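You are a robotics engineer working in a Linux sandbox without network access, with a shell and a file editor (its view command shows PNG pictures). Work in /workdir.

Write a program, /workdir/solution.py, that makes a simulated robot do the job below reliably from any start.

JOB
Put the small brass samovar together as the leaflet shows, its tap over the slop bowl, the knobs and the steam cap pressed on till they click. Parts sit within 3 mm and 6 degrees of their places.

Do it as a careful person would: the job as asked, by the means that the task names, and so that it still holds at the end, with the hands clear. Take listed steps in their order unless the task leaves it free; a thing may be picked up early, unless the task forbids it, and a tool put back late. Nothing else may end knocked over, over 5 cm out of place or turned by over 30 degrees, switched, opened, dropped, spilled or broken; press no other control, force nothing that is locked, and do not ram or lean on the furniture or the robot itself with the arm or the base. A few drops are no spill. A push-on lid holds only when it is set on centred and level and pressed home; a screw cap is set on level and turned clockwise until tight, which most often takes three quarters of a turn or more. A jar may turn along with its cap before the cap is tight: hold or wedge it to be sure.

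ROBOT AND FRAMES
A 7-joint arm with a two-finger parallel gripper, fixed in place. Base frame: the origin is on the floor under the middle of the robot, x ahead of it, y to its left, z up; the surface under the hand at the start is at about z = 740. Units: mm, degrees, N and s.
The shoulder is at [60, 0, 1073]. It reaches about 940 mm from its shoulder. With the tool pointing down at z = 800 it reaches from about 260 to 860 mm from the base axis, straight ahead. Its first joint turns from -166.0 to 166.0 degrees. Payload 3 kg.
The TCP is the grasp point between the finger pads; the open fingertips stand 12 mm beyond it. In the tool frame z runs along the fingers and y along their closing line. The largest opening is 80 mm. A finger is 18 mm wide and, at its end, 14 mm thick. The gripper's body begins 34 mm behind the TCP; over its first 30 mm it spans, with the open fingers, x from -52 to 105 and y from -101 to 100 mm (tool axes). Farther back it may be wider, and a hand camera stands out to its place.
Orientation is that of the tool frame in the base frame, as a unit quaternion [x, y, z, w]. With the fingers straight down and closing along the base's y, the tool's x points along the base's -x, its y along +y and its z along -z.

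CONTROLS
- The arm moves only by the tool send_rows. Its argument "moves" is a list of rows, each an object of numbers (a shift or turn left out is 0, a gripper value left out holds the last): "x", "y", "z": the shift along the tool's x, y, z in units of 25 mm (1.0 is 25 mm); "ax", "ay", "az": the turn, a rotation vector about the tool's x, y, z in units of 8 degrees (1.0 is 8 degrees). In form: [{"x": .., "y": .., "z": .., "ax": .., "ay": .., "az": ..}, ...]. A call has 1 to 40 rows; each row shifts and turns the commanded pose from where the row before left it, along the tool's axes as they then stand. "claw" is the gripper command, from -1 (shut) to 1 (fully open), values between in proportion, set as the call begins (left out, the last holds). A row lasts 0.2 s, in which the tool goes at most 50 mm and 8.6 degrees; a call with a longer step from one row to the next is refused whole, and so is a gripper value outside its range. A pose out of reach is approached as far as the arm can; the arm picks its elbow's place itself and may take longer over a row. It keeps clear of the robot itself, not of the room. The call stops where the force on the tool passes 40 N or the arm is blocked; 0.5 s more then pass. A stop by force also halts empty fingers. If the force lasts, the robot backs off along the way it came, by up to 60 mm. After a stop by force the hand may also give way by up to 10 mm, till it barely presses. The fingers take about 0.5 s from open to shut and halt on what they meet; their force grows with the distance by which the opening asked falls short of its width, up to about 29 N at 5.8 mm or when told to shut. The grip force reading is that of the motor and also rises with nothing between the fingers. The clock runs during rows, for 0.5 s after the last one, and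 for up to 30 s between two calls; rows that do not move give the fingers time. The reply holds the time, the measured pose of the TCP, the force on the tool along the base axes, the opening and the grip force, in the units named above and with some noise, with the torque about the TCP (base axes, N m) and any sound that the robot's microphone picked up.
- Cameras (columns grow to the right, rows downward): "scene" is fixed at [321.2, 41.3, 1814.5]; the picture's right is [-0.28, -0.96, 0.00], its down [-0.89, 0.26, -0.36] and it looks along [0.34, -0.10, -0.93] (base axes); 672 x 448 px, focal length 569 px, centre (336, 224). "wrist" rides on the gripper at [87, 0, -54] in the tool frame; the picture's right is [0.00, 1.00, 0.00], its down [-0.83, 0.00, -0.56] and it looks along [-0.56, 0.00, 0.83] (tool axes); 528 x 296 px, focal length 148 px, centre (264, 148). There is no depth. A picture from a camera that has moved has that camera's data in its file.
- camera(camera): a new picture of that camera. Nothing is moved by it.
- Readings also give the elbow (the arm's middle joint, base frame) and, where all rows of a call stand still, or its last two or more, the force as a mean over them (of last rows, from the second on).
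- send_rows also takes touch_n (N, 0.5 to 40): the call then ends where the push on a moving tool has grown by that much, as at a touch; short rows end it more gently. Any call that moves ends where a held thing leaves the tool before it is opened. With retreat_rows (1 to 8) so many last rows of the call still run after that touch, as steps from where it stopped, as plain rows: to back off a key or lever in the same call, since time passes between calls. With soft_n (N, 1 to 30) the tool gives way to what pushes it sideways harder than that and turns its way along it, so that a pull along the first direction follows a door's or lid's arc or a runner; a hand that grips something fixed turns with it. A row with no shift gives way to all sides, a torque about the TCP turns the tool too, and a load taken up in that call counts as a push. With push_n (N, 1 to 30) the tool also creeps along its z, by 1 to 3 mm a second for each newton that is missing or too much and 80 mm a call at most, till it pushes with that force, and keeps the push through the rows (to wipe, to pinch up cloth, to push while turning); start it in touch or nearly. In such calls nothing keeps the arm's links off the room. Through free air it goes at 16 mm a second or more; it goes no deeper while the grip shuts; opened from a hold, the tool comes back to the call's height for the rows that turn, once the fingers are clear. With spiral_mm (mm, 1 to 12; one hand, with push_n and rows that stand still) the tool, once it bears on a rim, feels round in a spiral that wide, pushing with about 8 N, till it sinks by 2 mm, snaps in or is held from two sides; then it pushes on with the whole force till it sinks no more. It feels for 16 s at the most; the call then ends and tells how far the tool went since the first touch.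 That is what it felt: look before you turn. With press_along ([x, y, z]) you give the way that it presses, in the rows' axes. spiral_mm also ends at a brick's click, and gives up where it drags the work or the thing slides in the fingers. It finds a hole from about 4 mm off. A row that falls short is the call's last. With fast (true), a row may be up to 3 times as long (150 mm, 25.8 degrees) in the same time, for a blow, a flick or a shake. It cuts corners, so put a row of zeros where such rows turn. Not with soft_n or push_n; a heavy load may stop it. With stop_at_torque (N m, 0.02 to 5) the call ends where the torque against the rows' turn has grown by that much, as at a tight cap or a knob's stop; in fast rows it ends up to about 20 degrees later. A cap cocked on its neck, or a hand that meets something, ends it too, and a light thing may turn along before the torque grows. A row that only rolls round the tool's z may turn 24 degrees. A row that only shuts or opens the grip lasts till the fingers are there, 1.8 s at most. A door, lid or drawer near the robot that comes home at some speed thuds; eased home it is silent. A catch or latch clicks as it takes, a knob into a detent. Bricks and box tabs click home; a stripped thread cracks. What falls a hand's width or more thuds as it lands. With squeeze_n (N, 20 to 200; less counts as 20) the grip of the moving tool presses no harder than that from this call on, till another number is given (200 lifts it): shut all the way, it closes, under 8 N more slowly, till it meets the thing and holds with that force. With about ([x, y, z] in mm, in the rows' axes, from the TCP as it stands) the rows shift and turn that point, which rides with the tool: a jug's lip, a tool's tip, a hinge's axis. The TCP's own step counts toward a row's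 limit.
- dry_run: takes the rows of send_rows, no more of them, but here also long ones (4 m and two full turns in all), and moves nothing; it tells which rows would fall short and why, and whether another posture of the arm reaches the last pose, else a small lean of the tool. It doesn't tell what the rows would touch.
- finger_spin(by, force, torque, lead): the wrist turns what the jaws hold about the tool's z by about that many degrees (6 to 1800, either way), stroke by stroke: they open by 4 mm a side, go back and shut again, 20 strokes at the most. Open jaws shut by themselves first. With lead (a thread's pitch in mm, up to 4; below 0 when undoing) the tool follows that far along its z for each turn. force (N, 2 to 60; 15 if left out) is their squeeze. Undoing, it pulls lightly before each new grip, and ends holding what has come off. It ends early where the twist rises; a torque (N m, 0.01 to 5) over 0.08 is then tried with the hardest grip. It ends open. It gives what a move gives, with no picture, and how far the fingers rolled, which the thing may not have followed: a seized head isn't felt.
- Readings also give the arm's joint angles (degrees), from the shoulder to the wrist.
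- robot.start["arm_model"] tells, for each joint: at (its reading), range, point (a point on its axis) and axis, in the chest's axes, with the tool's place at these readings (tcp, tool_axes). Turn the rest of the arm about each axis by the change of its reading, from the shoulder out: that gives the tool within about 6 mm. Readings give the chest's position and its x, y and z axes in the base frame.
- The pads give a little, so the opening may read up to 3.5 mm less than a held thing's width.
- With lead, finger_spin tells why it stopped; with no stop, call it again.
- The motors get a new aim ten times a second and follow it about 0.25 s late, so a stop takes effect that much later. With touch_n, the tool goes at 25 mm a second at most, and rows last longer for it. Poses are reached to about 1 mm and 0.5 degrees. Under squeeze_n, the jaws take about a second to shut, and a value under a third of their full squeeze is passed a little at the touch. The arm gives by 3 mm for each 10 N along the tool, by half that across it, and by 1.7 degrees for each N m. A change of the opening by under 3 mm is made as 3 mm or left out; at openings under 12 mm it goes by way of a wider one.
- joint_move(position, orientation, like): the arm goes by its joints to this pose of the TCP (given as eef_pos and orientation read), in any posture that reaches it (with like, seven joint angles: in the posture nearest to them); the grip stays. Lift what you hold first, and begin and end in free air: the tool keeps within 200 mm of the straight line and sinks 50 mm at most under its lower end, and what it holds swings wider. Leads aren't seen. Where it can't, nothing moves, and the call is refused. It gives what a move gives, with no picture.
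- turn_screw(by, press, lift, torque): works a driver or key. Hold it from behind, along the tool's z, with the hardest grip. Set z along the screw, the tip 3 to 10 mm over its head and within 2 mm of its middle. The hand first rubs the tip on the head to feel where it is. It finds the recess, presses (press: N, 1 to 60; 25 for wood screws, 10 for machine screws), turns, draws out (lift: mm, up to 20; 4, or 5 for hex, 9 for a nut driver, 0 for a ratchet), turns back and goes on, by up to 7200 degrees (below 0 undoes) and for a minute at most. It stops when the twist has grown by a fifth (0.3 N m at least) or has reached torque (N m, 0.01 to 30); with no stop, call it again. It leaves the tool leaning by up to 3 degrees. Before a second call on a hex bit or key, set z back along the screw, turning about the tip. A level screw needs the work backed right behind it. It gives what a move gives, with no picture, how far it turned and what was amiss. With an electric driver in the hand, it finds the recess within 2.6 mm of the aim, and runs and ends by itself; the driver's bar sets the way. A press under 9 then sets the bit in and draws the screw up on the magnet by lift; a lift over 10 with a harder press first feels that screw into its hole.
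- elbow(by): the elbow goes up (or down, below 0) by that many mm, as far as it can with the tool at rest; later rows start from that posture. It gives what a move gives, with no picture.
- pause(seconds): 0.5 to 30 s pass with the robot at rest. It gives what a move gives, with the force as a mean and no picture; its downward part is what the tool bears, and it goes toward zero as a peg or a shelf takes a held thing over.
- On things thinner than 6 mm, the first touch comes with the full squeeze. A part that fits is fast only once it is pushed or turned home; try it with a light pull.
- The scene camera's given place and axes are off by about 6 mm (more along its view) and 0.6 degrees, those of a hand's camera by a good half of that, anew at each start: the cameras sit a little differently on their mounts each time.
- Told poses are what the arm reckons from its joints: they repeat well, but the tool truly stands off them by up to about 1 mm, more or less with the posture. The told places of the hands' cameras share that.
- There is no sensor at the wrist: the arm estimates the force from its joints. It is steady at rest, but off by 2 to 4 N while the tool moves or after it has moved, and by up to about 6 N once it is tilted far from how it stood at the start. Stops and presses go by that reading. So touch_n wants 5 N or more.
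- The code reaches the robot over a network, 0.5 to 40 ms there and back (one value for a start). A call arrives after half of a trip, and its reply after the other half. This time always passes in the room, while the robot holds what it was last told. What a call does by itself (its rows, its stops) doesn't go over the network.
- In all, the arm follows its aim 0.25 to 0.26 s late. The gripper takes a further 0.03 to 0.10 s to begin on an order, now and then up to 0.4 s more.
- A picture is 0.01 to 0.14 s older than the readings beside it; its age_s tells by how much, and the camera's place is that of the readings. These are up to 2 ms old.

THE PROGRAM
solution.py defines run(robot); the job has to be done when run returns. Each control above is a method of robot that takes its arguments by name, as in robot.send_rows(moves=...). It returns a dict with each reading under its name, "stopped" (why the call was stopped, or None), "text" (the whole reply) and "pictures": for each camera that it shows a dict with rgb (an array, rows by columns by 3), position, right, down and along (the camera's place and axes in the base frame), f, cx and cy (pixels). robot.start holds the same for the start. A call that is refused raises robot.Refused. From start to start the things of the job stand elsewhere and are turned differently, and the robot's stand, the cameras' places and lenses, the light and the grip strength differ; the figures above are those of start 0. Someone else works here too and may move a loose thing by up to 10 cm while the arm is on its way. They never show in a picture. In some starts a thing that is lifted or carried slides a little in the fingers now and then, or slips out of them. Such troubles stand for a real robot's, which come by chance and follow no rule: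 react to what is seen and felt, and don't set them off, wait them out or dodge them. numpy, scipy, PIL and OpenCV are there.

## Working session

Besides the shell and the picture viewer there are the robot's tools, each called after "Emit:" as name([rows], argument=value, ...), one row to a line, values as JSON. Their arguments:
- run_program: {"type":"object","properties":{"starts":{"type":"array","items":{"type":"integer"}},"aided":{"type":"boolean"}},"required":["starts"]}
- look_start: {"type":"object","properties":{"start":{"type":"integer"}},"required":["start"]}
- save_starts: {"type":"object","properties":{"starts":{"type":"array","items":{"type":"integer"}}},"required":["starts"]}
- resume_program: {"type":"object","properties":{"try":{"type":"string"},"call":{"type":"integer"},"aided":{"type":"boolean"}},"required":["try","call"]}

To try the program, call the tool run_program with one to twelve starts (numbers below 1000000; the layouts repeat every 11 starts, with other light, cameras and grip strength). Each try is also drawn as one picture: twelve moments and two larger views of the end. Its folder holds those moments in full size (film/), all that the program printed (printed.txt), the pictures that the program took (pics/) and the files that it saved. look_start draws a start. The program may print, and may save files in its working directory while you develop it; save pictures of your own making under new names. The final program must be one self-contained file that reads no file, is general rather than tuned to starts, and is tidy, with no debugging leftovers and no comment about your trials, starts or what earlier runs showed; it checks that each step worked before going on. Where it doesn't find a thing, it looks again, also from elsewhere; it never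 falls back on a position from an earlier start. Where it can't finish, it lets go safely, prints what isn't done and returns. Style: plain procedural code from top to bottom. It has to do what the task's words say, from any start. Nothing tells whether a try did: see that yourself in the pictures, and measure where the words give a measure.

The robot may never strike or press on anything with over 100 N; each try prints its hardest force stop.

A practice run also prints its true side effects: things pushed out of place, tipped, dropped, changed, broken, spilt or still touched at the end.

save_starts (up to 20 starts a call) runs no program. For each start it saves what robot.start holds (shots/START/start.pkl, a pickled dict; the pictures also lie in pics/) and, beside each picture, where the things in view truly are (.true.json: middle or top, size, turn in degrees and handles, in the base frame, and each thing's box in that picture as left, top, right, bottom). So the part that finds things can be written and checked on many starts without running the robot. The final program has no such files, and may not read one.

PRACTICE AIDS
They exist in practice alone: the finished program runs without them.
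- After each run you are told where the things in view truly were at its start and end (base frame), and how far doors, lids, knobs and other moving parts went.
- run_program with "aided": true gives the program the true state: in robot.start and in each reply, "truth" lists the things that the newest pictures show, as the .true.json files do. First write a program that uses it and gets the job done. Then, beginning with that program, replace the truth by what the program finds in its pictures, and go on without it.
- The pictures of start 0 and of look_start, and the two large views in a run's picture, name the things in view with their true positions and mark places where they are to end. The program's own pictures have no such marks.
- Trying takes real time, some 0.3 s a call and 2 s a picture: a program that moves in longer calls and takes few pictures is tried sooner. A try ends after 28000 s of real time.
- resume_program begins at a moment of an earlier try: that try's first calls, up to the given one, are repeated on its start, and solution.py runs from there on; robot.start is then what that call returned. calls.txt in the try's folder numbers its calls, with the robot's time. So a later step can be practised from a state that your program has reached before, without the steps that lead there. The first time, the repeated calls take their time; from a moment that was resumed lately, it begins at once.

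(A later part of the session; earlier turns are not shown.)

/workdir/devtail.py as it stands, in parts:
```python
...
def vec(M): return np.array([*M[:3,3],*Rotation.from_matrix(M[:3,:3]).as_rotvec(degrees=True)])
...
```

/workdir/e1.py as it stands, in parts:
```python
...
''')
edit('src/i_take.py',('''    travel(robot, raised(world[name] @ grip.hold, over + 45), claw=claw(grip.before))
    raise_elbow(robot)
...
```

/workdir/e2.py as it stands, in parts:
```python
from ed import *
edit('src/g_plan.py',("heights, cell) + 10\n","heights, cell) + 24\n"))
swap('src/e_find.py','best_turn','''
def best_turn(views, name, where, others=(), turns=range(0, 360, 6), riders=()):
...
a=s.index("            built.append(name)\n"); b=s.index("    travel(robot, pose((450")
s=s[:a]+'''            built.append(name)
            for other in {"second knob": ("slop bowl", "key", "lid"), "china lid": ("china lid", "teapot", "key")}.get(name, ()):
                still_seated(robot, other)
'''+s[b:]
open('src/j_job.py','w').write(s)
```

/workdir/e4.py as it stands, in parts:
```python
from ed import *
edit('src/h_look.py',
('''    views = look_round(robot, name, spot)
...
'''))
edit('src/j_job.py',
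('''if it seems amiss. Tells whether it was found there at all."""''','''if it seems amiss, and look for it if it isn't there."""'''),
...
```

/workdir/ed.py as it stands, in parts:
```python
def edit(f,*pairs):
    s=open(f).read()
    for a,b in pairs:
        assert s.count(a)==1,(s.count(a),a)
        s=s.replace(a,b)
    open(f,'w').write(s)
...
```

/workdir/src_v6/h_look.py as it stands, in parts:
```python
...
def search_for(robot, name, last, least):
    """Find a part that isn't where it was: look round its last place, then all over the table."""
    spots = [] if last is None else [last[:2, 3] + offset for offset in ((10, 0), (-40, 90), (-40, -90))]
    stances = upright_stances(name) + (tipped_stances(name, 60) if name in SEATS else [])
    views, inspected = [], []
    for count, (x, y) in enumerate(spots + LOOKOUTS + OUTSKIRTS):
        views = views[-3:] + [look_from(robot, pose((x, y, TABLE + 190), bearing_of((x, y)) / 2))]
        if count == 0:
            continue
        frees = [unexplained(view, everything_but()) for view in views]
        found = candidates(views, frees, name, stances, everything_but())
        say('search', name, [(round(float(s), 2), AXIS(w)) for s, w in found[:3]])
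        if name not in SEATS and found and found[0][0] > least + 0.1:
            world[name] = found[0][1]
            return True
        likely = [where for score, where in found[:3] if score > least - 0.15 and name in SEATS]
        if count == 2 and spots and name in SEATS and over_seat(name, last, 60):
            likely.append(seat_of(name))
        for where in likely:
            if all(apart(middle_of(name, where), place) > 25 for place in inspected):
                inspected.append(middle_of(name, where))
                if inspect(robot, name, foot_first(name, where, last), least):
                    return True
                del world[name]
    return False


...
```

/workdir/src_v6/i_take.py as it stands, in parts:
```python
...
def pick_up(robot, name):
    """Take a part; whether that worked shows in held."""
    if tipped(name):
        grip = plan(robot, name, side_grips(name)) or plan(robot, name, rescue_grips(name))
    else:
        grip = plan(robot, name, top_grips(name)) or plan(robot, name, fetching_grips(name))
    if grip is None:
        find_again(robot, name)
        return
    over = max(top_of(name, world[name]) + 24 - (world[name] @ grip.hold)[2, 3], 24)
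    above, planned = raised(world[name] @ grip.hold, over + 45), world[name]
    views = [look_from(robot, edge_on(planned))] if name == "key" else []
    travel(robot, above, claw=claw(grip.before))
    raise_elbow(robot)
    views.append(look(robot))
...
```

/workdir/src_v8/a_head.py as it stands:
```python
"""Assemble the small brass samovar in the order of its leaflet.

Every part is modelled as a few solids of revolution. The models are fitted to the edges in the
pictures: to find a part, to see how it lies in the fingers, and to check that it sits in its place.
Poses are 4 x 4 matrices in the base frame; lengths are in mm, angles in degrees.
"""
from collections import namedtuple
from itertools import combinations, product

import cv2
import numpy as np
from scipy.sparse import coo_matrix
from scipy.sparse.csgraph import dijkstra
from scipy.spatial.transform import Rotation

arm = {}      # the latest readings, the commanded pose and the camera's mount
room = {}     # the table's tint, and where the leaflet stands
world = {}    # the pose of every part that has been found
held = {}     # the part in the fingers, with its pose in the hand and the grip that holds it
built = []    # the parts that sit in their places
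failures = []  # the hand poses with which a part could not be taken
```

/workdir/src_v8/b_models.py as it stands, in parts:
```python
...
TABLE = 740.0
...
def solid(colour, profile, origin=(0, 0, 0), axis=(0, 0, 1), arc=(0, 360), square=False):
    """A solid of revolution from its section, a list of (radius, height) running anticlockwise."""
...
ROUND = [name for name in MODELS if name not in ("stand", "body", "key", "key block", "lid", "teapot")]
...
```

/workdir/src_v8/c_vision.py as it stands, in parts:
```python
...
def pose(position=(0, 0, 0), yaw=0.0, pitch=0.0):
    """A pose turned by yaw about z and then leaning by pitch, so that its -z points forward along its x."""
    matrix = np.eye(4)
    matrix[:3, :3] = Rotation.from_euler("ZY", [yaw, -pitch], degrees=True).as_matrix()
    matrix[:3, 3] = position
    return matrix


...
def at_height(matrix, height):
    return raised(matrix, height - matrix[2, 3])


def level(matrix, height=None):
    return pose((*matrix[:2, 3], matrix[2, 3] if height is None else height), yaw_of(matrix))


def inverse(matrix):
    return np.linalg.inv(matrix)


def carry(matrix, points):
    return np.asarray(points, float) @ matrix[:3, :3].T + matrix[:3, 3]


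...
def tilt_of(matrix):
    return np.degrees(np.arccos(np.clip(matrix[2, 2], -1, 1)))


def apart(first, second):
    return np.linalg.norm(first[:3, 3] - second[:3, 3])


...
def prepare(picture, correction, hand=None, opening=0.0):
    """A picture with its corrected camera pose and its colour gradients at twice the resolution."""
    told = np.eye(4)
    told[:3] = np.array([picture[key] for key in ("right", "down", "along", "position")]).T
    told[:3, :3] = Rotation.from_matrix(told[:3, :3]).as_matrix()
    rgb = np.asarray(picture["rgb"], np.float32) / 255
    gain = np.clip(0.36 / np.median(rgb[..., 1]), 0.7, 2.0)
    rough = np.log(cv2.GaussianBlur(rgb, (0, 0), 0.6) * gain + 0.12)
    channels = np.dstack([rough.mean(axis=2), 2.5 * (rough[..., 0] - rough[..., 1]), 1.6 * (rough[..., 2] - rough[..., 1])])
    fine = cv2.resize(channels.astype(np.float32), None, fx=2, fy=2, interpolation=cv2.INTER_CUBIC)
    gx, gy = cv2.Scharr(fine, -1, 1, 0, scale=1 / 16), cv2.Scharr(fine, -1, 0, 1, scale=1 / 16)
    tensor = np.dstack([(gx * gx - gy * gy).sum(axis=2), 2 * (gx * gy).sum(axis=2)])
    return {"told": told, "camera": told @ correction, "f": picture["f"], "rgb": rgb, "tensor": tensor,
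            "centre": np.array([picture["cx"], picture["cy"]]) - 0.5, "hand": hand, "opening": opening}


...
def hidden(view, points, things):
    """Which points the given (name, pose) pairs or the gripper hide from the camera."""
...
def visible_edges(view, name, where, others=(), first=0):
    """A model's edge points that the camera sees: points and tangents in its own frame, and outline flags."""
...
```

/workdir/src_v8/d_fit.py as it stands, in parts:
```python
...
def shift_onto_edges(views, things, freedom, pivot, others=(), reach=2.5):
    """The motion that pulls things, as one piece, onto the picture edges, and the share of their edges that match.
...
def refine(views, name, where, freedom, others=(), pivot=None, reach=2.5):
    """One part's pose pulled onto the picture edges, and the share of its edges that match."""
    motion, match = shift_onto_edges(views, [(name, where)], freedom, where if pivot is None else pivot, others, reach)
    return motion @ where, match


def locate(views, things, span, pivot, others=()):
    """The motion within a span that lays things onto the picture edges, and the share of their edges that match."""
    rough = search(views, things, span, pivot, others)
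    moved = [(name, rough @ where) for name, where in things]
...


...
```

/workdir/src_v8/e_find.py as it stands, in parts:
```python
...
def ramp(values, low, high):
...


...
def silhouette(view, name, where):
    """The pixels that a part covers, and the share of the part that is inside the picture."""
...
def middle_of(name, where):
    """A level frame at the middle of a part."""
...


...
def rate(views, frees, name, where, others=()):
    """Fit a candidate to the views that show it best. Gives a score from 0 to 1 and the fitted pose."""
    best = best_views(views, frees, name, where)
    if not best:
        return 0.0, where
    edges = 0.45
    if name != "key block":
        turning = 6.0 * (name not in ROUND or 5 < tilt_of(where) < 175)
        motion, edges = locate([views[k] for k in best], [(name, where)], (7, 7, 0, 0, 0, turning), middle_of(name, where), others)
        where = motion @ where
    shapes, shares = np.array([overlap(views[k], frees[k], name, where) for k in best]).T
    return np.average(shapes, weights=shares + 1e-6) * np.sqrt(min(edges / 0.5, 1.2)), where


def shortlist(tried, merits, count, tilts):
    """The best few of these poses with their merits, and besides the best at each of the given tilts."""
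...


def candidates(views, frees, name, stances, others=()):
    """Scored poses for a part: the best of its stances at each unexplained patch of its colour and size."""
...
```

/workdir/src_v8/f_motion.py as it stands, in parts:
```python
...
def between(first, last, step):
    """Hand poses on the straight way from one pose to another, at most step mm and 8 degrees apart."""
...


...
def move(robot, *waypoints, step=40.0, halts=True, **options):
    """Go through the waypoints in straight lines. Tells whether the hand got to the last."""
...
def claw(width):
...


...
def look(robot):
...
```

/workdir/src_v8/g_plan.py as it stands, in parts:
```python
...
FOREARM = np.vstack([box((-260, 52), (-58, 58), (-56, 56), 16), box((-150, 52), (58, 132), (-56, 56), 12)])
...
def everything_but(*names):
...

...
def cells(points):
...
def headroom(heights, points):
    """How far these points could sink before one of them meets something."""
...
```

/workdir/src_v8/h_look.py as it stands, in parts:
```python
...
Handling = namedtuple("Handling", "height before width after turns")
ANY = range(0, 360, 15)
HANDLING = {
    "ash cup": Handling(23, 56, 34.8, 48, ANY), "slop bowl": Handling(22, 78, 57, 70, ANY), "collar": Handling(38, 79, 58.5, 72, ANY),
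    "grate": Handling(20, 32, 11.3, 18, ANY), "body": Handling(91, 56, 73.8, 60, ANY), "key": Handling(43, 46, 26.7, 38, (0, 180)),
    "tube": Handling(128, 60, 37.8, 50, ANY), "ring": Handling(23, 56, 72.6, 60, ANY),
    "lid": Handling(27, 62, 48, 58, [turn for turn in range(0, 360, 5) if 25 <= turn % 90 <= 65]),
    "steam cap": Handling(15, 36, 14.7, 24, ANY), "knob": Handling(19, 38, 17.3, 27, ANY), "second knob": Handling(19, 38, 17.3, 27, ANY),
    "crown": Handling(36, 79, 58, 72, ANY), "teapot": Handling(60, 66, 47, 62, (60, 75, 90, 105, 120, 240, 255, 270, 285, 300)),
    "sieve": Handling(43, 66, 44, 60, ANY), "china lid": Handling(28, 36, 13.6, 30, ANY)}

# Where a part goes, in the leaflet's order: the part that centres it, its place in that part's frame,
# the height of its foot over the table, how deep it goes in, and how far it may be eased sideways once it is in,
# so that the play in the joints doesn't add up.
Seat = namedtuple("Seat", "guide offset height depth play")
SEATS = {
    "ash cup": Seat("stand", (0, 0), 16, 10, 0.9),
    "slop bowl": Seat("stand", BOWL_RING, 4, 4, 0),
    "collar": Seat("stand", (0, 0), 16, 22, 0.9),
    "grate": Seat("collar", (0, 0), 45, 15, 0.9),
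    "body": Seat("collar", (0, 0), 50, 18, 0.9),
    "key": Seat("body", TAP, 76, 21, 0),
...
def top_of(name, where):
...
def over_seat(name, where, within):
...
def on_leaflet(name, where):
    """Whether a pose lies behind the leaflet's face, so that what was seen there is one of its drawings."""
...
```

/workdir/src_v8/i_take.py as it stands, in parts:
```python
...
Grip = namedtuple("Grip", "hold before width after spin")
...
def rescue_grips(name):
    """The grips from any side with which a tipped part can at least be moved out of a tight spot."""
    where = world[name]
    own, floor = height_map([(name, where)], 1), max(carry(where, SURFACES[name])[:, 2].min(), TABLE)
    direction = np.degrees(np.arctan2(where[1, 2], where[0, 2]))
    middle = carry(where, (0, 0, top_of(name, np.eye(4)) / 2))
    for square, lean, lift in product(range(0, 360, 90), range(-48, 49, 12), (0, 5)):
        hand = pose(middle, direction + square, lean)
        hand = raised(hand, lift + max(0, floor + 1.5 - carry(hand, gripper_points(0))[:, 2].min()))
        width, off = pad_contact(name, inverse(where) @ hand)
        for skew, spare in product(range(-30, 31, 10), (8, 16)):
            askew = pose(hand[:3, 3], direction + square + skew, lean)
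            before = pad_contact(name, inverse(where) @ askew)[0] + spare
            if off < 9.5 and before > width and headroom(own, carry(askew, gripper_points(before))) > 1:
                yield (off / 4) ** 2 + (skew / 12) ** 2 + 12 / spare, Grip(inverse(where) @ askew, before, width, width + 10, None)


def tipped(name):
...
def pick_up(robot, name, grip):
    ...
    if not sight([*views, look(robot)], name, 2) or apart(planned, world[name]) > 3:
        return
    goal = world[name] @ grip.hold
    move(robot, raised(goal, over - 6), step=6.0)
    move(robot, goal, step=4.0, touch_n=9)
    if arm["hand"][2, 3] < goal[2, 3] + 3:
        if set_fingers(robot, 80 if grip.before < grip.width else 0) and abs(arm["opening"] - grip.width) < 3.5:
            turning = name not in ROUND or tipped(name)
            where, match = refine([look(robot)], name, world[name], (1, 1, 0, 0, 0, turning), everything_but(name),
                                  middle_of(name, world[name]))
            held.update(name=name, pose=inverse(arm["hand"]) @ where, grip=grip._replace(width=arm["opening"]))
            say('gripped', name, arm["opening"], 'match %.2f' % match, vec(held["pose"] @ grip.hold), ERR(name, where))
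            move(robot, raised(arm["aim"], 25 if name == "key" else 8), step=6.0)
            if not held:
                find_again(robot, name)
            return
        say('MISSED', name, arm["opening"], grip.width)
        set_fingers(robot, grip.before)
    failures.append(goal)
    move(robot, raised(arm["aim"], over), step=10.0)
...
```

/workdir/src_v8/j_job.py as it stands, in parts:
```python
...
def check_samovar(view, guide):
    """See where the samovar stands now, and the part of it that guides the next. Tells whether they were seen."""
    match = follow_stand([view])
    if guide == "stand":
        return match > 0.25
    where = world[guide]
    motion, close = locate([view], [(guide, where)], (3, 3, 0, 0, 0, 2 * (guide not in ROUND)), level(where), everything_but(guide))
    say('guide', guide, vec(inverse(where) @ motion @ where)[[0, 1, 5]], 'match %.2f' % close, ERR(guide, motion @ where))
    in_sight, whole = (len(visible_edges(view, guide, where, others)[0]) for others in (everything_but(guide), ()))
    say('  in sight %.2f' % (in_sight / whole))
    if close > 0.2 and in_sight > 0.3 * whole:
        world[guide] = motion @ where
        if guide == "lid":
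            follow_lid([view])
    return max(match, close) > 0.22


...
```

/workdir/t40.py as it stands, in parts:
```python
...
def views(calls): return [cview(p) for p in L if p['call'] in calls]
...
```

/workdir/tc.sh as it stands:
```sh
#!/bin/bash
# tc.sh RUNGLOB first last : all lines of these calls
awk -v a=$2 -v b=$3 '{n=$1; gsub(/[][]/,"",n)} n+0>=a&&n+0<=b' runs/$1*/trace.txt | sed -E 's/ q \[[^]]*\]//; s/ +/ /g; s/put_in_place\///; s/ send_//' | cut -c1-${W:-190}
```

```bash
cd /workdir; cat dev_off.py; python3 dev_off.py 042_start75 | tail -20; W=150 ./tc.sh 042_start75 118 132 | grep -v picture | cut -c1-170; ls runs | tail -5; ls runs/042_start75*
```

```text
"""final offsets of each part from its place in the stand's frame (back, left), from the last truth seen"""
import pickle,sys,glob,numpy as np
np.set_printoptions(precision=1,suppress=True,linewidth=200)
ORDER=[('slop bowl',(-104.1,0)),('draught collar',(0,0)),('samovar body',(-26,0)),('tap key',(-84,0)),('fire tube',(0,0)),('rim ring',(0,0)),('brass lid',(0,0)),('steam cap',(40.7,0)),('lid knob',None),('samovar crown',(0,0)),('flowered teapot',(0,0)),('leaf sieve',(0,0)),('china lid',(0,0))]
allo={}
for g in sys.argv[1:]:
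  for d in sorted(glob.glob('runs/'+g+'*')):
    L=pickle.load(open(d+'/log.pkl','rb')); last={}
    if len(L[-1]['built'])<15: continue
    for p in L:
        t=p['truth']; t=(t['things'] if isinstance(t,dict) else t) or []
        for n in {x['name'] for x in t}:
            xs=[x for x in t if x['name']==n]
            if n!='lid knob' or len(xs)==2: last[n]=xs
    s=last['samovar stand'][0]; a=np.radians(s['yaw']+90); R=np.array([[np.cos(a),-np.sin(a)],[np.sin(a),np.cos(a)]]); ax=np.array(s['centre'][:2])+R@(36.3,0)
    row=[]
    for n,o in ORDER:
        for x in last.get(n,[{'centre':[np.nan]*3}]):
            v=R.T@(np.array(x['centre'][:2])-ax); v=v-(o if o else (0,40.7*np.sign(v[1]))); allo.setdefault(n,[]).append(v)
            row.append('%s%3.0f%3.0f%s'%(n.split()[-1][:2],*v,'!' if np.hypot(*v)>3 else ' '))
    print(d[5:],'|'.join(row[1:3]+row[4:7]+row[8:]))
for n,v in allo.items():
    v=np.array(v); v=v[~np.isnan(v[:,0])]; r=np.hypot(*v.T); print('%-16s mean'%n,v.mean(0),'sd',v.std(0),'max %.1f'%r.max(),'>3: %d of %d'%((r>3).sum(),len(r)))
042_start75 co  1  1 |bo -0  1 |tu -0  0 |ri -0  0 |li -0  1 |kn -0  2 |kn -1  1 |cr -1  2 |te -0  1 |si -0  0 |li  1  0 
slop bowl        mean [0.7 0.7] sd [0. 0.] max 1.0 >3: 0 of 1
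draught collar   mean [0.9 1.4] sd [0. 0.] max 1.7 >3: 0 of 1
samovar body     mean [-0.2  1.3] sd [0. 0.] max 1.3 >3: 0 of 1
tap key          mean [-0.2  3.3] sd [0. 0.] max 3.4 >3: 1 of 1
fire tube        mean [-0.2  0.5] sd [0. 0.] max 0.5 >3: 0 of 1
rim ring         mean [-0.2  0.5] sd [0. 0.] max 0.5 >3: 0 of 1
brass lid        mean [-0.1  1.5] sd [0. 0.] max 1.5 >3: 0 of 1
 [118] assemble/install/pick_up/set_fingers {'claw': 1.0} t 223.5 [832.7, 209.0, 832.2] F [0.4, -0.5, 0.6] w 74.5 0.1 
[119] gripped body 74.5 match 0.17 [-0.6 -0.5 -0.6 0.1 0.1 -0. ] err [ 0.3 -1.3 0. ] 0.0
 [120] assemble/install/pick_up t 224.6 [831.7, 208.5, 837.1] F [-0.9, -1.2, -3.7] w 74.5 0.1 
 [121] assemble/install/set_in t 230.5 [777.9, 13.3, 912.3] F [0.5, 0.5, -3.7] w 74.5 0.0 
[122] held body [-0.2 0.4] match 0.19 [-0.1 0.4 0.2] 0.20
[122] turned in hand -1.1340883228191254e-16
[122] stack 1 [-0.3 -0.7 0.8] match 0.44 err [-0.4 -0.9 0. ] 0.2
[122] guide collar [-0.1 -0. 0. ] match 0.79 err [ 0.4 -0.8 0. ]
[122] in sight 0.07
 [123] assemble/install/set_in/lower t 232.1 [777.7, 14.1, 905.6] F [-1.2, -0.3, -2.4] w 74.5 0.0 
 [124] assemble/install/set_in/lower t 232.8 [778.0, 13.8, 901.8] F [-0.9, -0.7, -2.5] w 74.5 0.2 
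 [125] assemble/install/set_in/lower {'touch_n': 8} t 235.0 [777.3, 13.0, 883.8] F [-1.1, -1.1, -2.4] w 74.5 0.1 
[125] lowered (0, 0) [-0.5 -0.8 1.7] -2.4
 [126] assemble/install/let_go/set_fingers {'claw': 0.5} t 236.5 [777.3, 13.7, 885.0] F [-2.5, -0.5, 0.8] w 60.5 0.1 
 [127] assemble/install/let_go t 238.1 [777.2, 13.6, 912.6] F [1.0, -0.3, -0.2] w 60.5 0.1 
 [128] assemble/install/put_in_place {'claw': 1.0} t 239.4 [777.4, 13.6, 932.4] F [-0.1, 0.5, 0.7] w 80.1 0.0 
[129] fit body match 0.28 loose 0.33 [-1. -0.3 0.1 -0.3 0.7 0.1]
[129] placed body [-0.9 -0.4 0. 0. 0. -0.6] match 0.28 err [-0.4 -1.6 0. ] -0.3
[129] plan key 30 [('0.58', '[571.3 -74.8 789. ] yaw 80 tilt 0', 0, 26.7)]
 [130] assemble/install/pick_up/look_from/travel {'claw': 1.0} t 243.5 [610.4, -81.6, 830.1] F [0.2, -0.1, 1.7] w 80.1 0.1 
 [132] assemble/install/pick_up/travel {'claw': 0.15} t 248.2 [571.7, -74.8, 867.8] F [0.2, 0.1, 2.1] w 45.9 0.1 
042_start72
042_start73
042_start74
042_start75
042_start76
calls.txt
film
film.png
log.pkl
pics
printed.txt
room.pkl
solution.py
trace.txt/workdir/dev_off.py:23: RuntimeWarning: Mean of empty slice.
  v=np.array(v); v=v[~np.isnan(v[:,0])]; r=np.hypot(*v.T); print('%-16s mean'%n,v.mean(0),'sd',v.std(0),'max %.1f'%r.max(),'>3: %d of %d'%((r>3).sum(),len(r)))
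numpy/_core/_methods.py:136: RuntimeWarning: invalid value encountered in divide
  ret = um.true_divide(
numpy/_core/_methods.py:222: RuntimeWarning: Degrees of freedom <= 0 for slice
  ret = _var(a, axis=axis, dtype=dtype, out=out, ddof=ddof,
numpy/_core/_methods.py:180: RuntimeWarning: invalid value encountered in divide
  arrmean = um.true_divide(arrmean, div, out=arrmean,
numpy/_core/_methods.py:211: RuntimeWarning: invalid value encountered in divide
  ret = um.true_divide(
Traceback (most recent call last):
  File "/workdir/dev_off.py", line 23, in <module>
    v=np.array(v); v=v[~np.isnan(v[:,0])]; r=np.hypot(*v.T); print('%-16s mean'%n,v.mean(0),'sd',v.std(0),'max %.1f'%r.max(),'>3: %d of %d'%((r>3).sum(),len(r)))
                                                                                                                     ~~~~~^^
ValueError: zero-size array to reduction operation maximum which has no identity
```

```bash
cd /workdir; cat > strip.py <<'EOF'
"""src/*.py -> final.py without the logging lines"""
import ast,glob,re,sys
text='\n\n\n'.join(open(f).read().strip('\n') for f in sorted(glob.glob('src/[a-z]_*.py')))+'\n'
tree=ast.parse(text); drop=set()
def is_say(n): return isinstance(n,ast.Expr) and isinstance(n.value,ast.Call) and getattr(n.value.func,'id','')=='say'
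for n in ast.walk(tree):
    if is_say(n) or isinstance(n,ast.If) and not n.orelse and all(map(is_say,n.body)): drop|=set(range(n.lineno,n.end_lineno+1))
out='\n'.join(l for k,l in enumerate(text.split('\n'),1) if k not in drop)
tree=ast.parse(out); open('final.py','w').write(out)
# unused / undefined names
import builtins,symtable
top=symtable.symtable(out,'f','exec'); G={s.get_name() for s in top.get_symbols() if s.is_assigned() or s.is_imported() or s.is_namespace()}
loads=[n.id for n in ast.walk(tree) if isinstance(n,ast.Name) and isinstance(n.ctx,ast.Load)]
print('unused globals',[g for g in G if g not in loads])
def walk(t):
    for s in t.get_symbols():
        if s.is_global() and s.get_name() not in G and not hasattr(builtins,s.get_name()): print('undefined',t.get_name(),s.get_name())
    for c in t.get_children(): walk(c)
walk(top)
for f in ast.walk(tree):
    if isinstance(f,ast.FunctionDef):
        ld={n.id for n in ast.walk(f) if isinstance(n,ast.Name) and isinstance(n.ctx,ast.Load)}
        st={n.id for n in ast.walk(f) if isinstance(n,ast.Name) and isinstance(n.ctx,ast.Store)}|{a.arg for a in f.args.args}
        if st-ld-{'_'}: print('unused in',f.name,st-ld-{'_'})
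        sh=(st&G)
        if sh: print('shadows in',f.name,sh)
for k,l in enumerate(out.split('\n'),1):
    if len(l)>125: print('long',k,len(l),l[:70])
print(len(out.split('\n')),'lines')
EOF
python3 strip.py
```

```text
unused globals ['run']
shadows in bent_rod {'points'}
shadows in surface {'points', 'turn', 'name'}
shadows in carry {'points'}
shadows in project {'points'}
shadows in hidden {'points', 'name'}
shadows in visible_edges {'points', 'name'}
shadows in pixels_and_normals {'points'}
shadows in edge_scores {'points'}
shadows in search {'points', 'name'}
shadows in edge_equations {'points'}
shadows in shift_onto_edges {'points', 'name'}
shadows in refine {'name'}
shadows in locate {'name'}
shadows in gripper_edges {'points'}
shadows in rough_mount {'points'}
shadows in fit_mount {'points', 'turn', 'name'}
shadows in silhouette {'name'}
shadows in unexplained {'name'}
shadows in overlap {'name'}
shadows in middle_of {'name'}
shadows in resting {'turn', 'name'}
shadows in lowest_points {'points'}
shadows in tipped_stances {'turn', 'name'}
shadows in slide_onto {'name'}
shadows in best_turn {'points', 'turn', 'name'}
shadows in best_views {'name'}
shadows in rate {'name'}
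shadows in candidates {'name'}
shadows in guesses_at {'name'}
shadows in best_fit {'name'}
shadows in upright_stances {'turn', 'name'}
shadows in find_upright {'name'}
shadows in clash {'name'}
shadows in box {'points'}
shadows in disc {'points'}
shadows in everything_but {'name'}
shadows in cells {'points'}
shadows in height_map {'points', 'name'}
shadows in headroom {'points'}
shadows in clearance {'points'}
shadows in awkwardness {'points', 'turn'}
shadows in ground_track {'points'}
shadows in route {'points'}
shadows in way_over {'points'}
shadows in top_of {'name'}
shadows in seat_of {'name'}
shadows in off_place {'name'}
shadows in sits_well {'name'}
shadows in over_seat {'name'}
shadows in survey {'name'}
shadows in look_round {'turn', 'name'}
shadows in foot_first {'name'}
shadows in on_leaflet {'name'}
shadows in nests {'turn', 'name'}
shadows in inspect {'name'}
shadows in search_for {'name'}
shadows in find_again {'name'}
shadows in gone_from {'name'}
shadows in fit_standing {'name'}
shadows in follow_lid {'name'}
shadows in sight {'name'}
shadows in grasp_height {'name'}
shadows in top_grips {'points', 'turn', 'name'}
shadows in seat_maps {'name'}
shadows in pad_contact {'name'}
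shadows in standing_pose {'name'}
shadows in side_grips {'name'}
shadows in fetching_grips {'turn', 'name'}
shadows in rescue_grips {'name'}
shadows in tipped {'name'}
shadows in plan {'name'}
shadows in choose_grip {'name'}
unused in pick_up {'match'}
shadows in pick_up {'name'}
shadows in let_go {'name'}
shadows in put_down {'points', 'name'}
shadows in make_room {'name'}
shadows in check_hold {'name'}
shadows in follow_stand {'name'}
shadows in lower {'name'}
shadows in set_in {'name'}
shadows in check_seat {'name'}
shadows in put_in_place {'name'}
shadows in press_home {'name'}
shadows in install {'name'}
shadows in review {'name'}
shadows in assemble {'name'}
shadows in run {'name'}
long 661 131         motion, edges = locate([views[k] for k in best], [(name, where
long 689 127         found += [rate(views, frees, name, where, others) for shape, w
long 735 127     turns = {"stand": range(0, 360, 15), "body": range(0, 360, 60), "t
long 1101 134     "ash cup": Handling(23, 56, 34.8, 48, ANY), "slop bowl": Handling(
long 1102 131     "grate": Handling(20, 32, 11.3, 18, ANY), "body": Handling(91, 56,
long 1105 138     "steam cap": Handling(15, 36, 14.7, 24, ANY), "knob": Handling(19,
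long 1106 128     "crown": Handling(36, 79, 58, 72, ANY), "teapot": Handling(60, 66,
long 1264 128         found = [entry for entry in candidates(views, frees, name, sta
long 1322 129     riders = [(name, pose((*SEATS[name].offset, SEATS[name].height - S
long 1326 130     motion, match = shift_onto_edges(views, [(name, loose @ place) for
long 1451 131                 yield (off / 4) ** 2 + (skew / 12) ** 2 + 12 / spare, 
long 1607 127     motion, match = locate(views, [(name, world[name]) for name in nam
long 1622 132     motion, close = locate([view], [(guide, where)], (3, 3, 0, 0, 0, 2
long 1711 127         move(robot, at_height(arm["aim"], top_of(name, world[name]) + 
long 1746 126             on_pin = over_seat(name, world[name], 3) and tilt_of(world
1810 lines
```

```bash
cd /workdir; sed -i "s/sh=(st&G)/sh=(st\&G)-{'name','points','turn'}/; s/len(l)>125/len(l)>120/; s/l\[:70\]/l/" strip.py; python3 strip.py; cat ed.py
```

```text
unused globals ['run']
unused in pick_up {'match'}
long 65 121     "slop bowl": [solid("brass", [(0, 0), (19.6, 0), (20.5, 7), (29.1, 25), (29.6, 27), (25.7, 27), (17.2, 4), (0, 4)])],
long 90 122     "knob": [solid("dark", [(3.7, 0), (7.8, 0), (7, 4.5), (8.9, 12), (8.7, 16), (6.5, 22), (0, 22), (0, 12), (3.7, 12)])],
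long 95 122         solid("white", [(0, 0), (24.5, 0), (24.5, 10), (31, 16), (35.3, 22), (36.6, 28), (35.2, 34), (32.4, 41), (26, 46),
long 100 125     "sieve": [solid("white", [(0, 0), (15, 0), (17.2, 4), (18.5, 29), (22.8, 29), (23.3, 40), (17.5, 40), (15, 4), (0, 4)])],
long 203 124     channels = np.dstack([rough.mean(axis=2), 2.5 * (rough[..., 0] - rough[..., 1]), 1.6 * (rough[..., 2] - rough[..., 1])])
long 260 124             rows.append(np.stack([r * np.cos(a), r * np.sin(a), z + 0 * a, -np.sin(a), np.cos(a), 0 * a, outline], 1)[keep])
long 518 121     view.update(thing=thing, brass=thing * ramp(-blue - 0.35 * red, 0.0, 0.12), copper=ramp(red + 0.4 * blue, 0.25, 0.4),
long 637 121             points, tangents, _ = visible_edges(view, *thing, [*things[:k], *things[k + 1:], *others], first=int(k == 0))
long 661 131         motion, edges = locate([views[k] for k in best], [(name, where)], (7, 7, 0, 0, 0, turning), middle_of(name, where), others)
long 685 123         if any(score > 0.45 and mask[silhouette(view, name, where)[0]].sum() > 0.5 * mask.sum() for score, where in found):
long 689 127         found += [rate(views, frees, name, where, others) for shape, where in shortlist(tried, shapes, 2, [0]) if shape > 0.45]
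long 735 127     turns = {"stand": range(0, 360, 15), "body": range(0, 360, 60), "teapot": range(0, 360, 20), "key block": range(0, 90, 10)}
long 1008 123     under_arm, wrist_bend = headroom(maps[1], carry(forearm, FOREARM)), np.degrees(np.arcsin(forearm[:3, 2] @ hand[:3, 2]))
long 1054 123     """Hand poses on a way to the goal that keeps a held part low. The hand turns most where the arm is least stretched."""
long 1065 123     legs = [-min(headroom(safe, carry(hand, points)) for hand in (a, *between(a, b, 6.0))) for a, b in zip(flat, flat[1:])]
long 1101 134     "ash cup": Handling(23, 56, 34.8, 48, ANY), "slop bowl": Handling(22, 78, 57, 70, ANY), "collar": Handling(38, 79, 58.5, 72, ANY),
long 1102 131     "grate": Handling(20, 32, 11.3, 18, ANY), "body": Handling(91, 56, 73.8, 60, ANY), "key": Handling(43, 46, 26.7, 38, (0, 180)),
long 1105 138     "steam cap": Handling(15, 36, 14.7, 24, ANY), "knob": Handling(19, 38, 17.3, 27, ANY), "second knob": Handling(19, 38, 17.3, 27, ANY),
long 1106 128     "crown": Handling(36, 79, 58, 72, ANY), "teapot": Handling(60, 66, 47, 62, (60, 75, 90, 105, 120, 240, 255, 270, 285, 300)),
long 1212 122         sides.append((apart(hand, pose(spot)) + 300 * hidden(eye, np.array([spot]), everything_but(name))[0], turn, hand))
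long 1242 121     """Find how a part lies near a rough pose: on the table, on the samovar or in its seat. Tells whether it is there."""
long 1264 128         found = [entry for entry in candidates(views, frees, name, stances, everything_but()) if not on_leaflet(name, entry[1])]
long 1322 129     riders = [(name, pose((*SEATS[name].offset, SEATS[name].height - SEATS["lid"].height))) for name in PRESSED if name in built]
long 1326 130     motion, match = shift_onto_edges(views, [(name, loose @ place) for name, place in mounted], (1, 1, 1, 0, 0, 3), loose, others)
long 1451 131                 yield (off / 4) ** 2 + (skew / 12) ** 2 + 12 / spare, Grip(inverse(where) @ askew, before, width, width + 10, None)
long 1481 122     kinds = (side_grips, rescue_grips) if tipped(name) else (top_grips, fetching_grips) if for_seat else (fetching_grips,)
long 1538 123         cost = (np.linalg.norm(spot - arm["hand"][:2, 3]) + 6 * max(0, 140 - room_round[cells(np.array([spot]))][0])) / 150
long 1607 127     motion, match = locate(views, [(name, world[name]) for name in names], (5, 5, 0, 0, 0, 2.5), pivot, everything_but(*names))
long 1622 132     motion, close = locate([view], [(guide, where)], (3, 3, 0, 0, 0, 2 * (guide not in ROUND)), level(where), everything_but(guide))
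long 1632 122     """Press straight down, a little harder each time, till the part clicks; but only lightly while it may be on a rim."""
long 1711 127         move(robot, at_height(arm["aim"], top_of(name, world[name]) + 45), step=12.0, claw=claw(50 if name in PRESSED else 80))
long 1746 126             on_pin = over_seat(name, world[name], 3) and tilt_of(world[name]) < 20 and top_of(name, world[name]) > TABLE + 160
1810 lines
def edit(f,*pairs):
    s=open(f).read()
    for a,b in pairs:
        assert s.count(a)==1,(s.count(a),a)
        s=s.replace(a,b)
    open(f,'w').write(s)
def swap(f,name,new):
    import re
    s=open(f).read(); m=re.search(r'^def '+name+r'\(.*?(?=^\S|\Z)',s.replace('\ndef '+name+'(','\ndef '+name+'('),re.S|re.M)
    a=s.index('def '+name+'('); m=re.search(r'\n\n\n|\Z',s[a:]); s=s[:a]+new.strip('\n')+s[a+m.start():]
    open(f,'w').write(s if s.endswith('\n') else s+'\n')
```

```bash
cd /workdir; cat > e5.py <<'EOF'
from ed import *
edit('src/a_head.py',
('''arm = {}      # the latest readings, the commanded pose and the camera's mount
room = {}     # the table's tint, and where the leaflet stands
world = {}    # the pose of every part that has been found
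held = {}     # the part in the fingers, with its pose in the hand and the grip that holds it
built = []    # the parts that sit in their places
''','''arm = {}       # the latest readings, the commanded pose and the camera's mount
room = {}      # the table's tint, and where the leaflet stands
world = {}     # the pose of every part that has been found
held = {}      # the part in the fingers, with its pose in the hand and the grip that holds it
built = []     # the parts that sit in their places
'''))
edit('src/b_models.py',
('''    "slop bowl": [solid("brass", [(0, 0), (19.6, 0), (20.5, 7), (29.1, 25), (29.6, 27), (25.7, 27), (17.2, 4), (0, 4)])],
''','''    "slop bowl": [solid("brass", [(0, 0), (19.6, 0), (20.5, 7), (29.1, 25), (29.6, 27), (25.7, 27), (17.2, 4),
                                  (0, 4)])],
'''),
('''(6.5, 22), (0, 22), (0, 12), (3.7, 12)])],''','''(6.5, 22), (0, 22), (0, 12),
                            (3.7, 12)])],'''),
('''(32.4, 41), (26, 46),
                        (23.5''','''(32.4, 41),
                        (26, 46), (23.5'''),
('''(23.3, 40), (17.5, 40), (15, 4), (0, 4)])],''','''(23.3, 40), (17.5, 40),
                              (15, 4), (0, 4)])],'''))
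edit('src/c_vision.py',
('''    rough = np.log(cv2.GaussianBlur(rgb, (0, 0), 0.6) * gain + 0.12)
    channels = np.dstack([rough.mean(axis=2), 2.5 * (rough[..., 0] - rough[..., 1]), 1.6 * (rough[..., 2] - rough[..., 1])])
''','''    red, green, blue = np.log(cv2.GaussianBlur(rgb, (0, 0), 0.6) * gain + 0.12).transpose(2, 0, 1)
    channels = np.dstack([(red + green + blue) / 3, 2.5 * (red - green), 1.6 * (blue - green)])
'''),
('''            rows.append(np.stack([r * np.cos(a), r * np.sin(a), z + 0 * a, -np.sin(a), np.cos(a), 0 * a, outline], 1)[keep])
''','''            cos, sin = np.cos(a), np.sin(a)
            rows.append(np.column_stack([r * cos, r * sin, z + 0 * a, -sin, cos, 0 * a, outline])[keep])
'''))
edit('src/e_find.py',
('''    view.update(thing=thing, brass=thing * ramp(-blue - 0.35 * red, 0.0, 0.12), copper=ramp(red + 0.4 * blue, 0.25, 0.4),
''','''    view.update(thing=thing,
                brass=thing * ramp(-blue - 0.35 * red, 0.0, 0.12),
                copper=ramp(red + 0.4 * blue, 0.25, 0.4),
'''),
('''            points, tangents, _ = visible_edges(view, *thing, [*things[:k], *things[k + 1:], *others], first=int(k == 0))
''','''            rest = [*things[:k], *things[k + 1:], *others]
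            points, tangents, _ = visible_edges(view, *thing, rest, first=int(k == 0))
'''),
('''        turning = 6.0 * (name not in ROUND or 5 < tilt_of(where) < 175)
        motion, edges = locate([views[k] for k in best], [(name, where)], (7, 7, 0, 0, 0, turning), middle_of(name, where), others)
''','''        span = (7, 7, 0, 0, 0, 6.0 * (name not in ROUND or 5 < tilt_of(where) < 175))
        motion, edges = locate([views[k] for k in best], [(name, where)], span, middle_of(name, where), others)
'''),
('''        if any(score > 0.45 and mask[silhouette(view, name, where)[0]].sum() > 0.5 * mask.sum() for score, where in found):
''','''        if any(mask[silhouette(view, name, where)[0]].sum() > mask.sum() / 2 for score, where in found if score > 0.45):
'''),
('''        found += [rate(views, frees, name, where, others) for shape, where in shortlist(tried, shapes, 2, [0]) if shape > 0.45]
''','''        likely = [where for shape, where in shortlist(tried, shapes, 2, [0]) if shape > 0.45]
        found += [rate(views, frees, name, where, others) for where in likely]
'''),
('''    turns = {"stand": range(0, 360, 15), "body": range(0, 360, 60), "teapot": range(0, 360, 20), "key block": range(0, 90, 10)}
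''','''    turns = {"stand": range(0, 360, 15), "body": range(0, 360, 60), "teapot": range(0, 360, 20),
             "key block": range(0, 90, 10)}
'''))
edit('src/g_plan.py',
('''    under_arm, wrist_bend = headroom(maps[1], carry(forearm, FOREARM)), np.degrees(np.arcsin(forearm[:3, 2] @ hand[:3, 2]))
''','''    under_arm = headroom(maps[1], carry(forearm, FOREARM))
    wrist_bend = np.degrees(np.arcsin(forearm[:3, 2] @ hand[:3, 2]))
'''),
('''    """Hand poses on a way to the goal that keeps a held part low. The hand turns most where the arm is least stretched."""
''','''    """Hand poses on a way to the goal that keeps a held part low and turns it where the arm is least stretched."""
'''),
('''    legs = [-min(headroom(safe, carry(hand, points)) for hand in (a, *between(a, b, 6.0))) for a, b in zip(flat, flat[1:])]
''','''    legs = [-min(headroom(safe, carry(hand, points)) for hand in (a, *between(a, b, 6.0)))
            for a, b in zip(flat, flat[1:])]
'''))
s=open('src/h_look.py').read(); a=s.index('HANDLING = {'); b=s.index('# Where a part goes')
s=s[:a]+'''HANDLING = {
    "ash cup": Handling(23, 56, 34.8, 48, ANY),
    "slop bowl": Handling(22, 78, 57, 70, ANY),
    "collar": Handling(38, 79, 58.5, 72, ANY),
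    "grate": Handling(20, 32, 11.3, 18, ANY),
    "body": Handling(91, 56, 73.8, 60, ANY),
    "key": Handling(43, 46, 26.7, 38, (0, 180)),
    "tube": Handling(128, 60, 37.8, 50, ANY),
    "ring": Handling(23, 56, 72.6, 60, ANY),
    "lid": Handling(27, 62, 48, 58, [turn for turn in range(0, 360, 5) if 25 <= turn % 90 <= 65]),
    "steam cap": Handling(15, 36, 14.7, 24, ANY),
    "knob": Handling(19, 38, 17.3, 27, ANY),
    "second knob": Handling(19, 38, 17.3, 27, ANY),
    "crown": Handling(36, 79, 58, 72, ANY),
    "teapot": Handling(60, 66, 47, 62, (60, 75, 90, 105, 120, 240, 255, 270, 285, 300)),
    "sieve": Handling(43, 66, 44, 60, ANY),
    "china lid": Handling(28, 36, 13.6, 30, ANY)}

'''+s[b:]
open('src/h_look.py','w').write(s)
edit('src/h_look.py',
('''        sides.append((apart(hand, pose(spot)) + 300 * hidden(eye, np.array([spot]), everything_but(name))[0], turn, hand))
''','''        blocked = hidden(eye, np.array([spot]), everything_but(name))[0]
        sides.append((apart(hand, pose(spot)) + 300 * blocked, turn, hand))
'''),
('''    """Find how a part lies near a rough pose: on the table, on the samovar or in its seat. Tells whether it is there."""
''','''    """Find how a part lies near a rough pose, on the table, on the samovar or in its seat. Tells if it is there."""
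'''),
('''        found = [entry for entry in candidates(views, frees, name, stances, everything_but()) if not on_leaflet(name, entry[1])]
''','''        found = candidates(views, frees, name, stances, everything_but())
        found = [(score, where) for score, where in found if not on_leaflet(name, where)]
'''),
('''    riders = [(name, pose((*SEATS[name].offset, SEATS[name].height - SEATS["lid"].height))) for name in PRESSED if name in built]
''','''    riders = [(name, pose((*SEATS[name].offset, SEATS[name].height - SEATS["lid"].height)))
              for name in PRESSED if name in built]
'''),
('''    motion, match = shift_onto_edges(views, [(name, loose @ place) for name, place in mounted], (1, 1, 1, 0, 0, 3), loose, others)
''','''    things = [(name, loose @ place) for name, place in mounted]
    motion, match = shift_onto_edges(views, things, (1, 1, 1, 0, 0, 3), loose, others)
'''))
edit('src/i_take.py',
('''                yield (off / 4) ** 2 + (skew / 12) ** 2 + 12 / spare, Grip(inverse(where) @ askew, before, width, width + 10, None)
''','''                grip = Grip(inverse(where) @ askew, before, width, width + 10, None)
                yield (off / 4) ** 2 + (skew / 12) ** 2 + 12 / spare, grip
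'''),
('''    kinds = (side_grips, rescue_grips) if tipped(name) else (top_grips, fetching_grips) if for_seat else (fetching_grips,)
''','''    if tipped(name):
        kinds = [side_grips, rescue_grips]
    else:
        kinds = [top_grips, fetching_grips] if for_seat else [fetching_grips]
'''),
('''        cost = (np.linalg.norm(spot - arm["hand"][:2, 3]) + 6 * max(0, 140 - room_round[cells(np.array([spot]))][0])) / 150
''','''        tightness = max(0, 140 - room_round[cells(np.array([spot]))][0])
        cost = (np.linalg.norm(spot - arm["hand"][:2, 3]) + 6 * tightness) / 150
'''),
('''            where, match = refine([look(robot)], name, world[name], (1, 1, 0, 0, 0, turning), everything_but(name),
                                  middle_of(name, world[name]))
''','''            where = refine([look(robot)], name, world[name], (1, 1, 0, 0, 0, turning), everything_but(name),
                           middle_of(name, world[name]))[0]
'''),
("'match %.2f' % match, vec(held","vec(held"))
edit('src/j_job.py',
('''    motion, match = locate(views, [(name, world[name]) for name in names], (5, 5, 0, 0, 0, 2.5), pivot, everything_but(*names))
''','''    things = [(name, world[name]) for name in names]
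    motion, match = locate(views, things, (5, 5, 0, 0, 0, 2.5), pivot, everything_but(*names))
'''),
('''    where = world[guide]
    motion, close = locate([view], [(guide, where)], (3, 3, 0, 0, 0, 2 * (guide not in ROUND)), level(where), everything_but(guide))
''','''    where, span = world[guide], (3, 3, 0, 0, 0, 2 * (guide not in ROUND))
    motion, close = locate([view], [(guide, where)], span, level(where), everything_but(guide))
'''),
('''    """Press straight down, a little harder each time, till the part clicks; but only lightly while it may be on a rim."""
''','''    """Press straight down, harder and harder, till the part clicks; but only lightly while it may be on a rim."""
'''),
('''        move(robot, at_height(arm["aim"], top_of(name, world[name]) + 45), step=12.0, claw=claw(50 if name in PRESSED else 80))
''','''        above = at_height(arm["aim"], top_of(name, world[name]) + 45)
        move(robot, above, step=12.0, claw=claw(50 if name in PRESSED else 80))
'''),
('''            on_pin = over_seat(name, world[name], 3) and tilt_of(world[name]) < 20 and top_of(name, world[name]) > TABLE + 160
''','''            where = world[name]
            on_pin = over_seat(name, where, 3) and tilt_of(where) < 20 and top_of(name, where) > TABLE + 160
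'''))
EOF
python3 e5.py && python3 strip.py && ./mk.sh && cp -r src src_v9
```

```text
unused globals ['run']
1842 lines
```

```bash
cd /workdir; cp final.py solution.py; grep -n "say\|TRUTH\|open(" solution.py
```

```text
1330:    """A part's pose and match, taking it to stand as it is thought to unless the pictures clearly say otherwise."""
1611:    One picture says little about distance, so a part that has slid is taken to have gone mostly along the fingers."""
```

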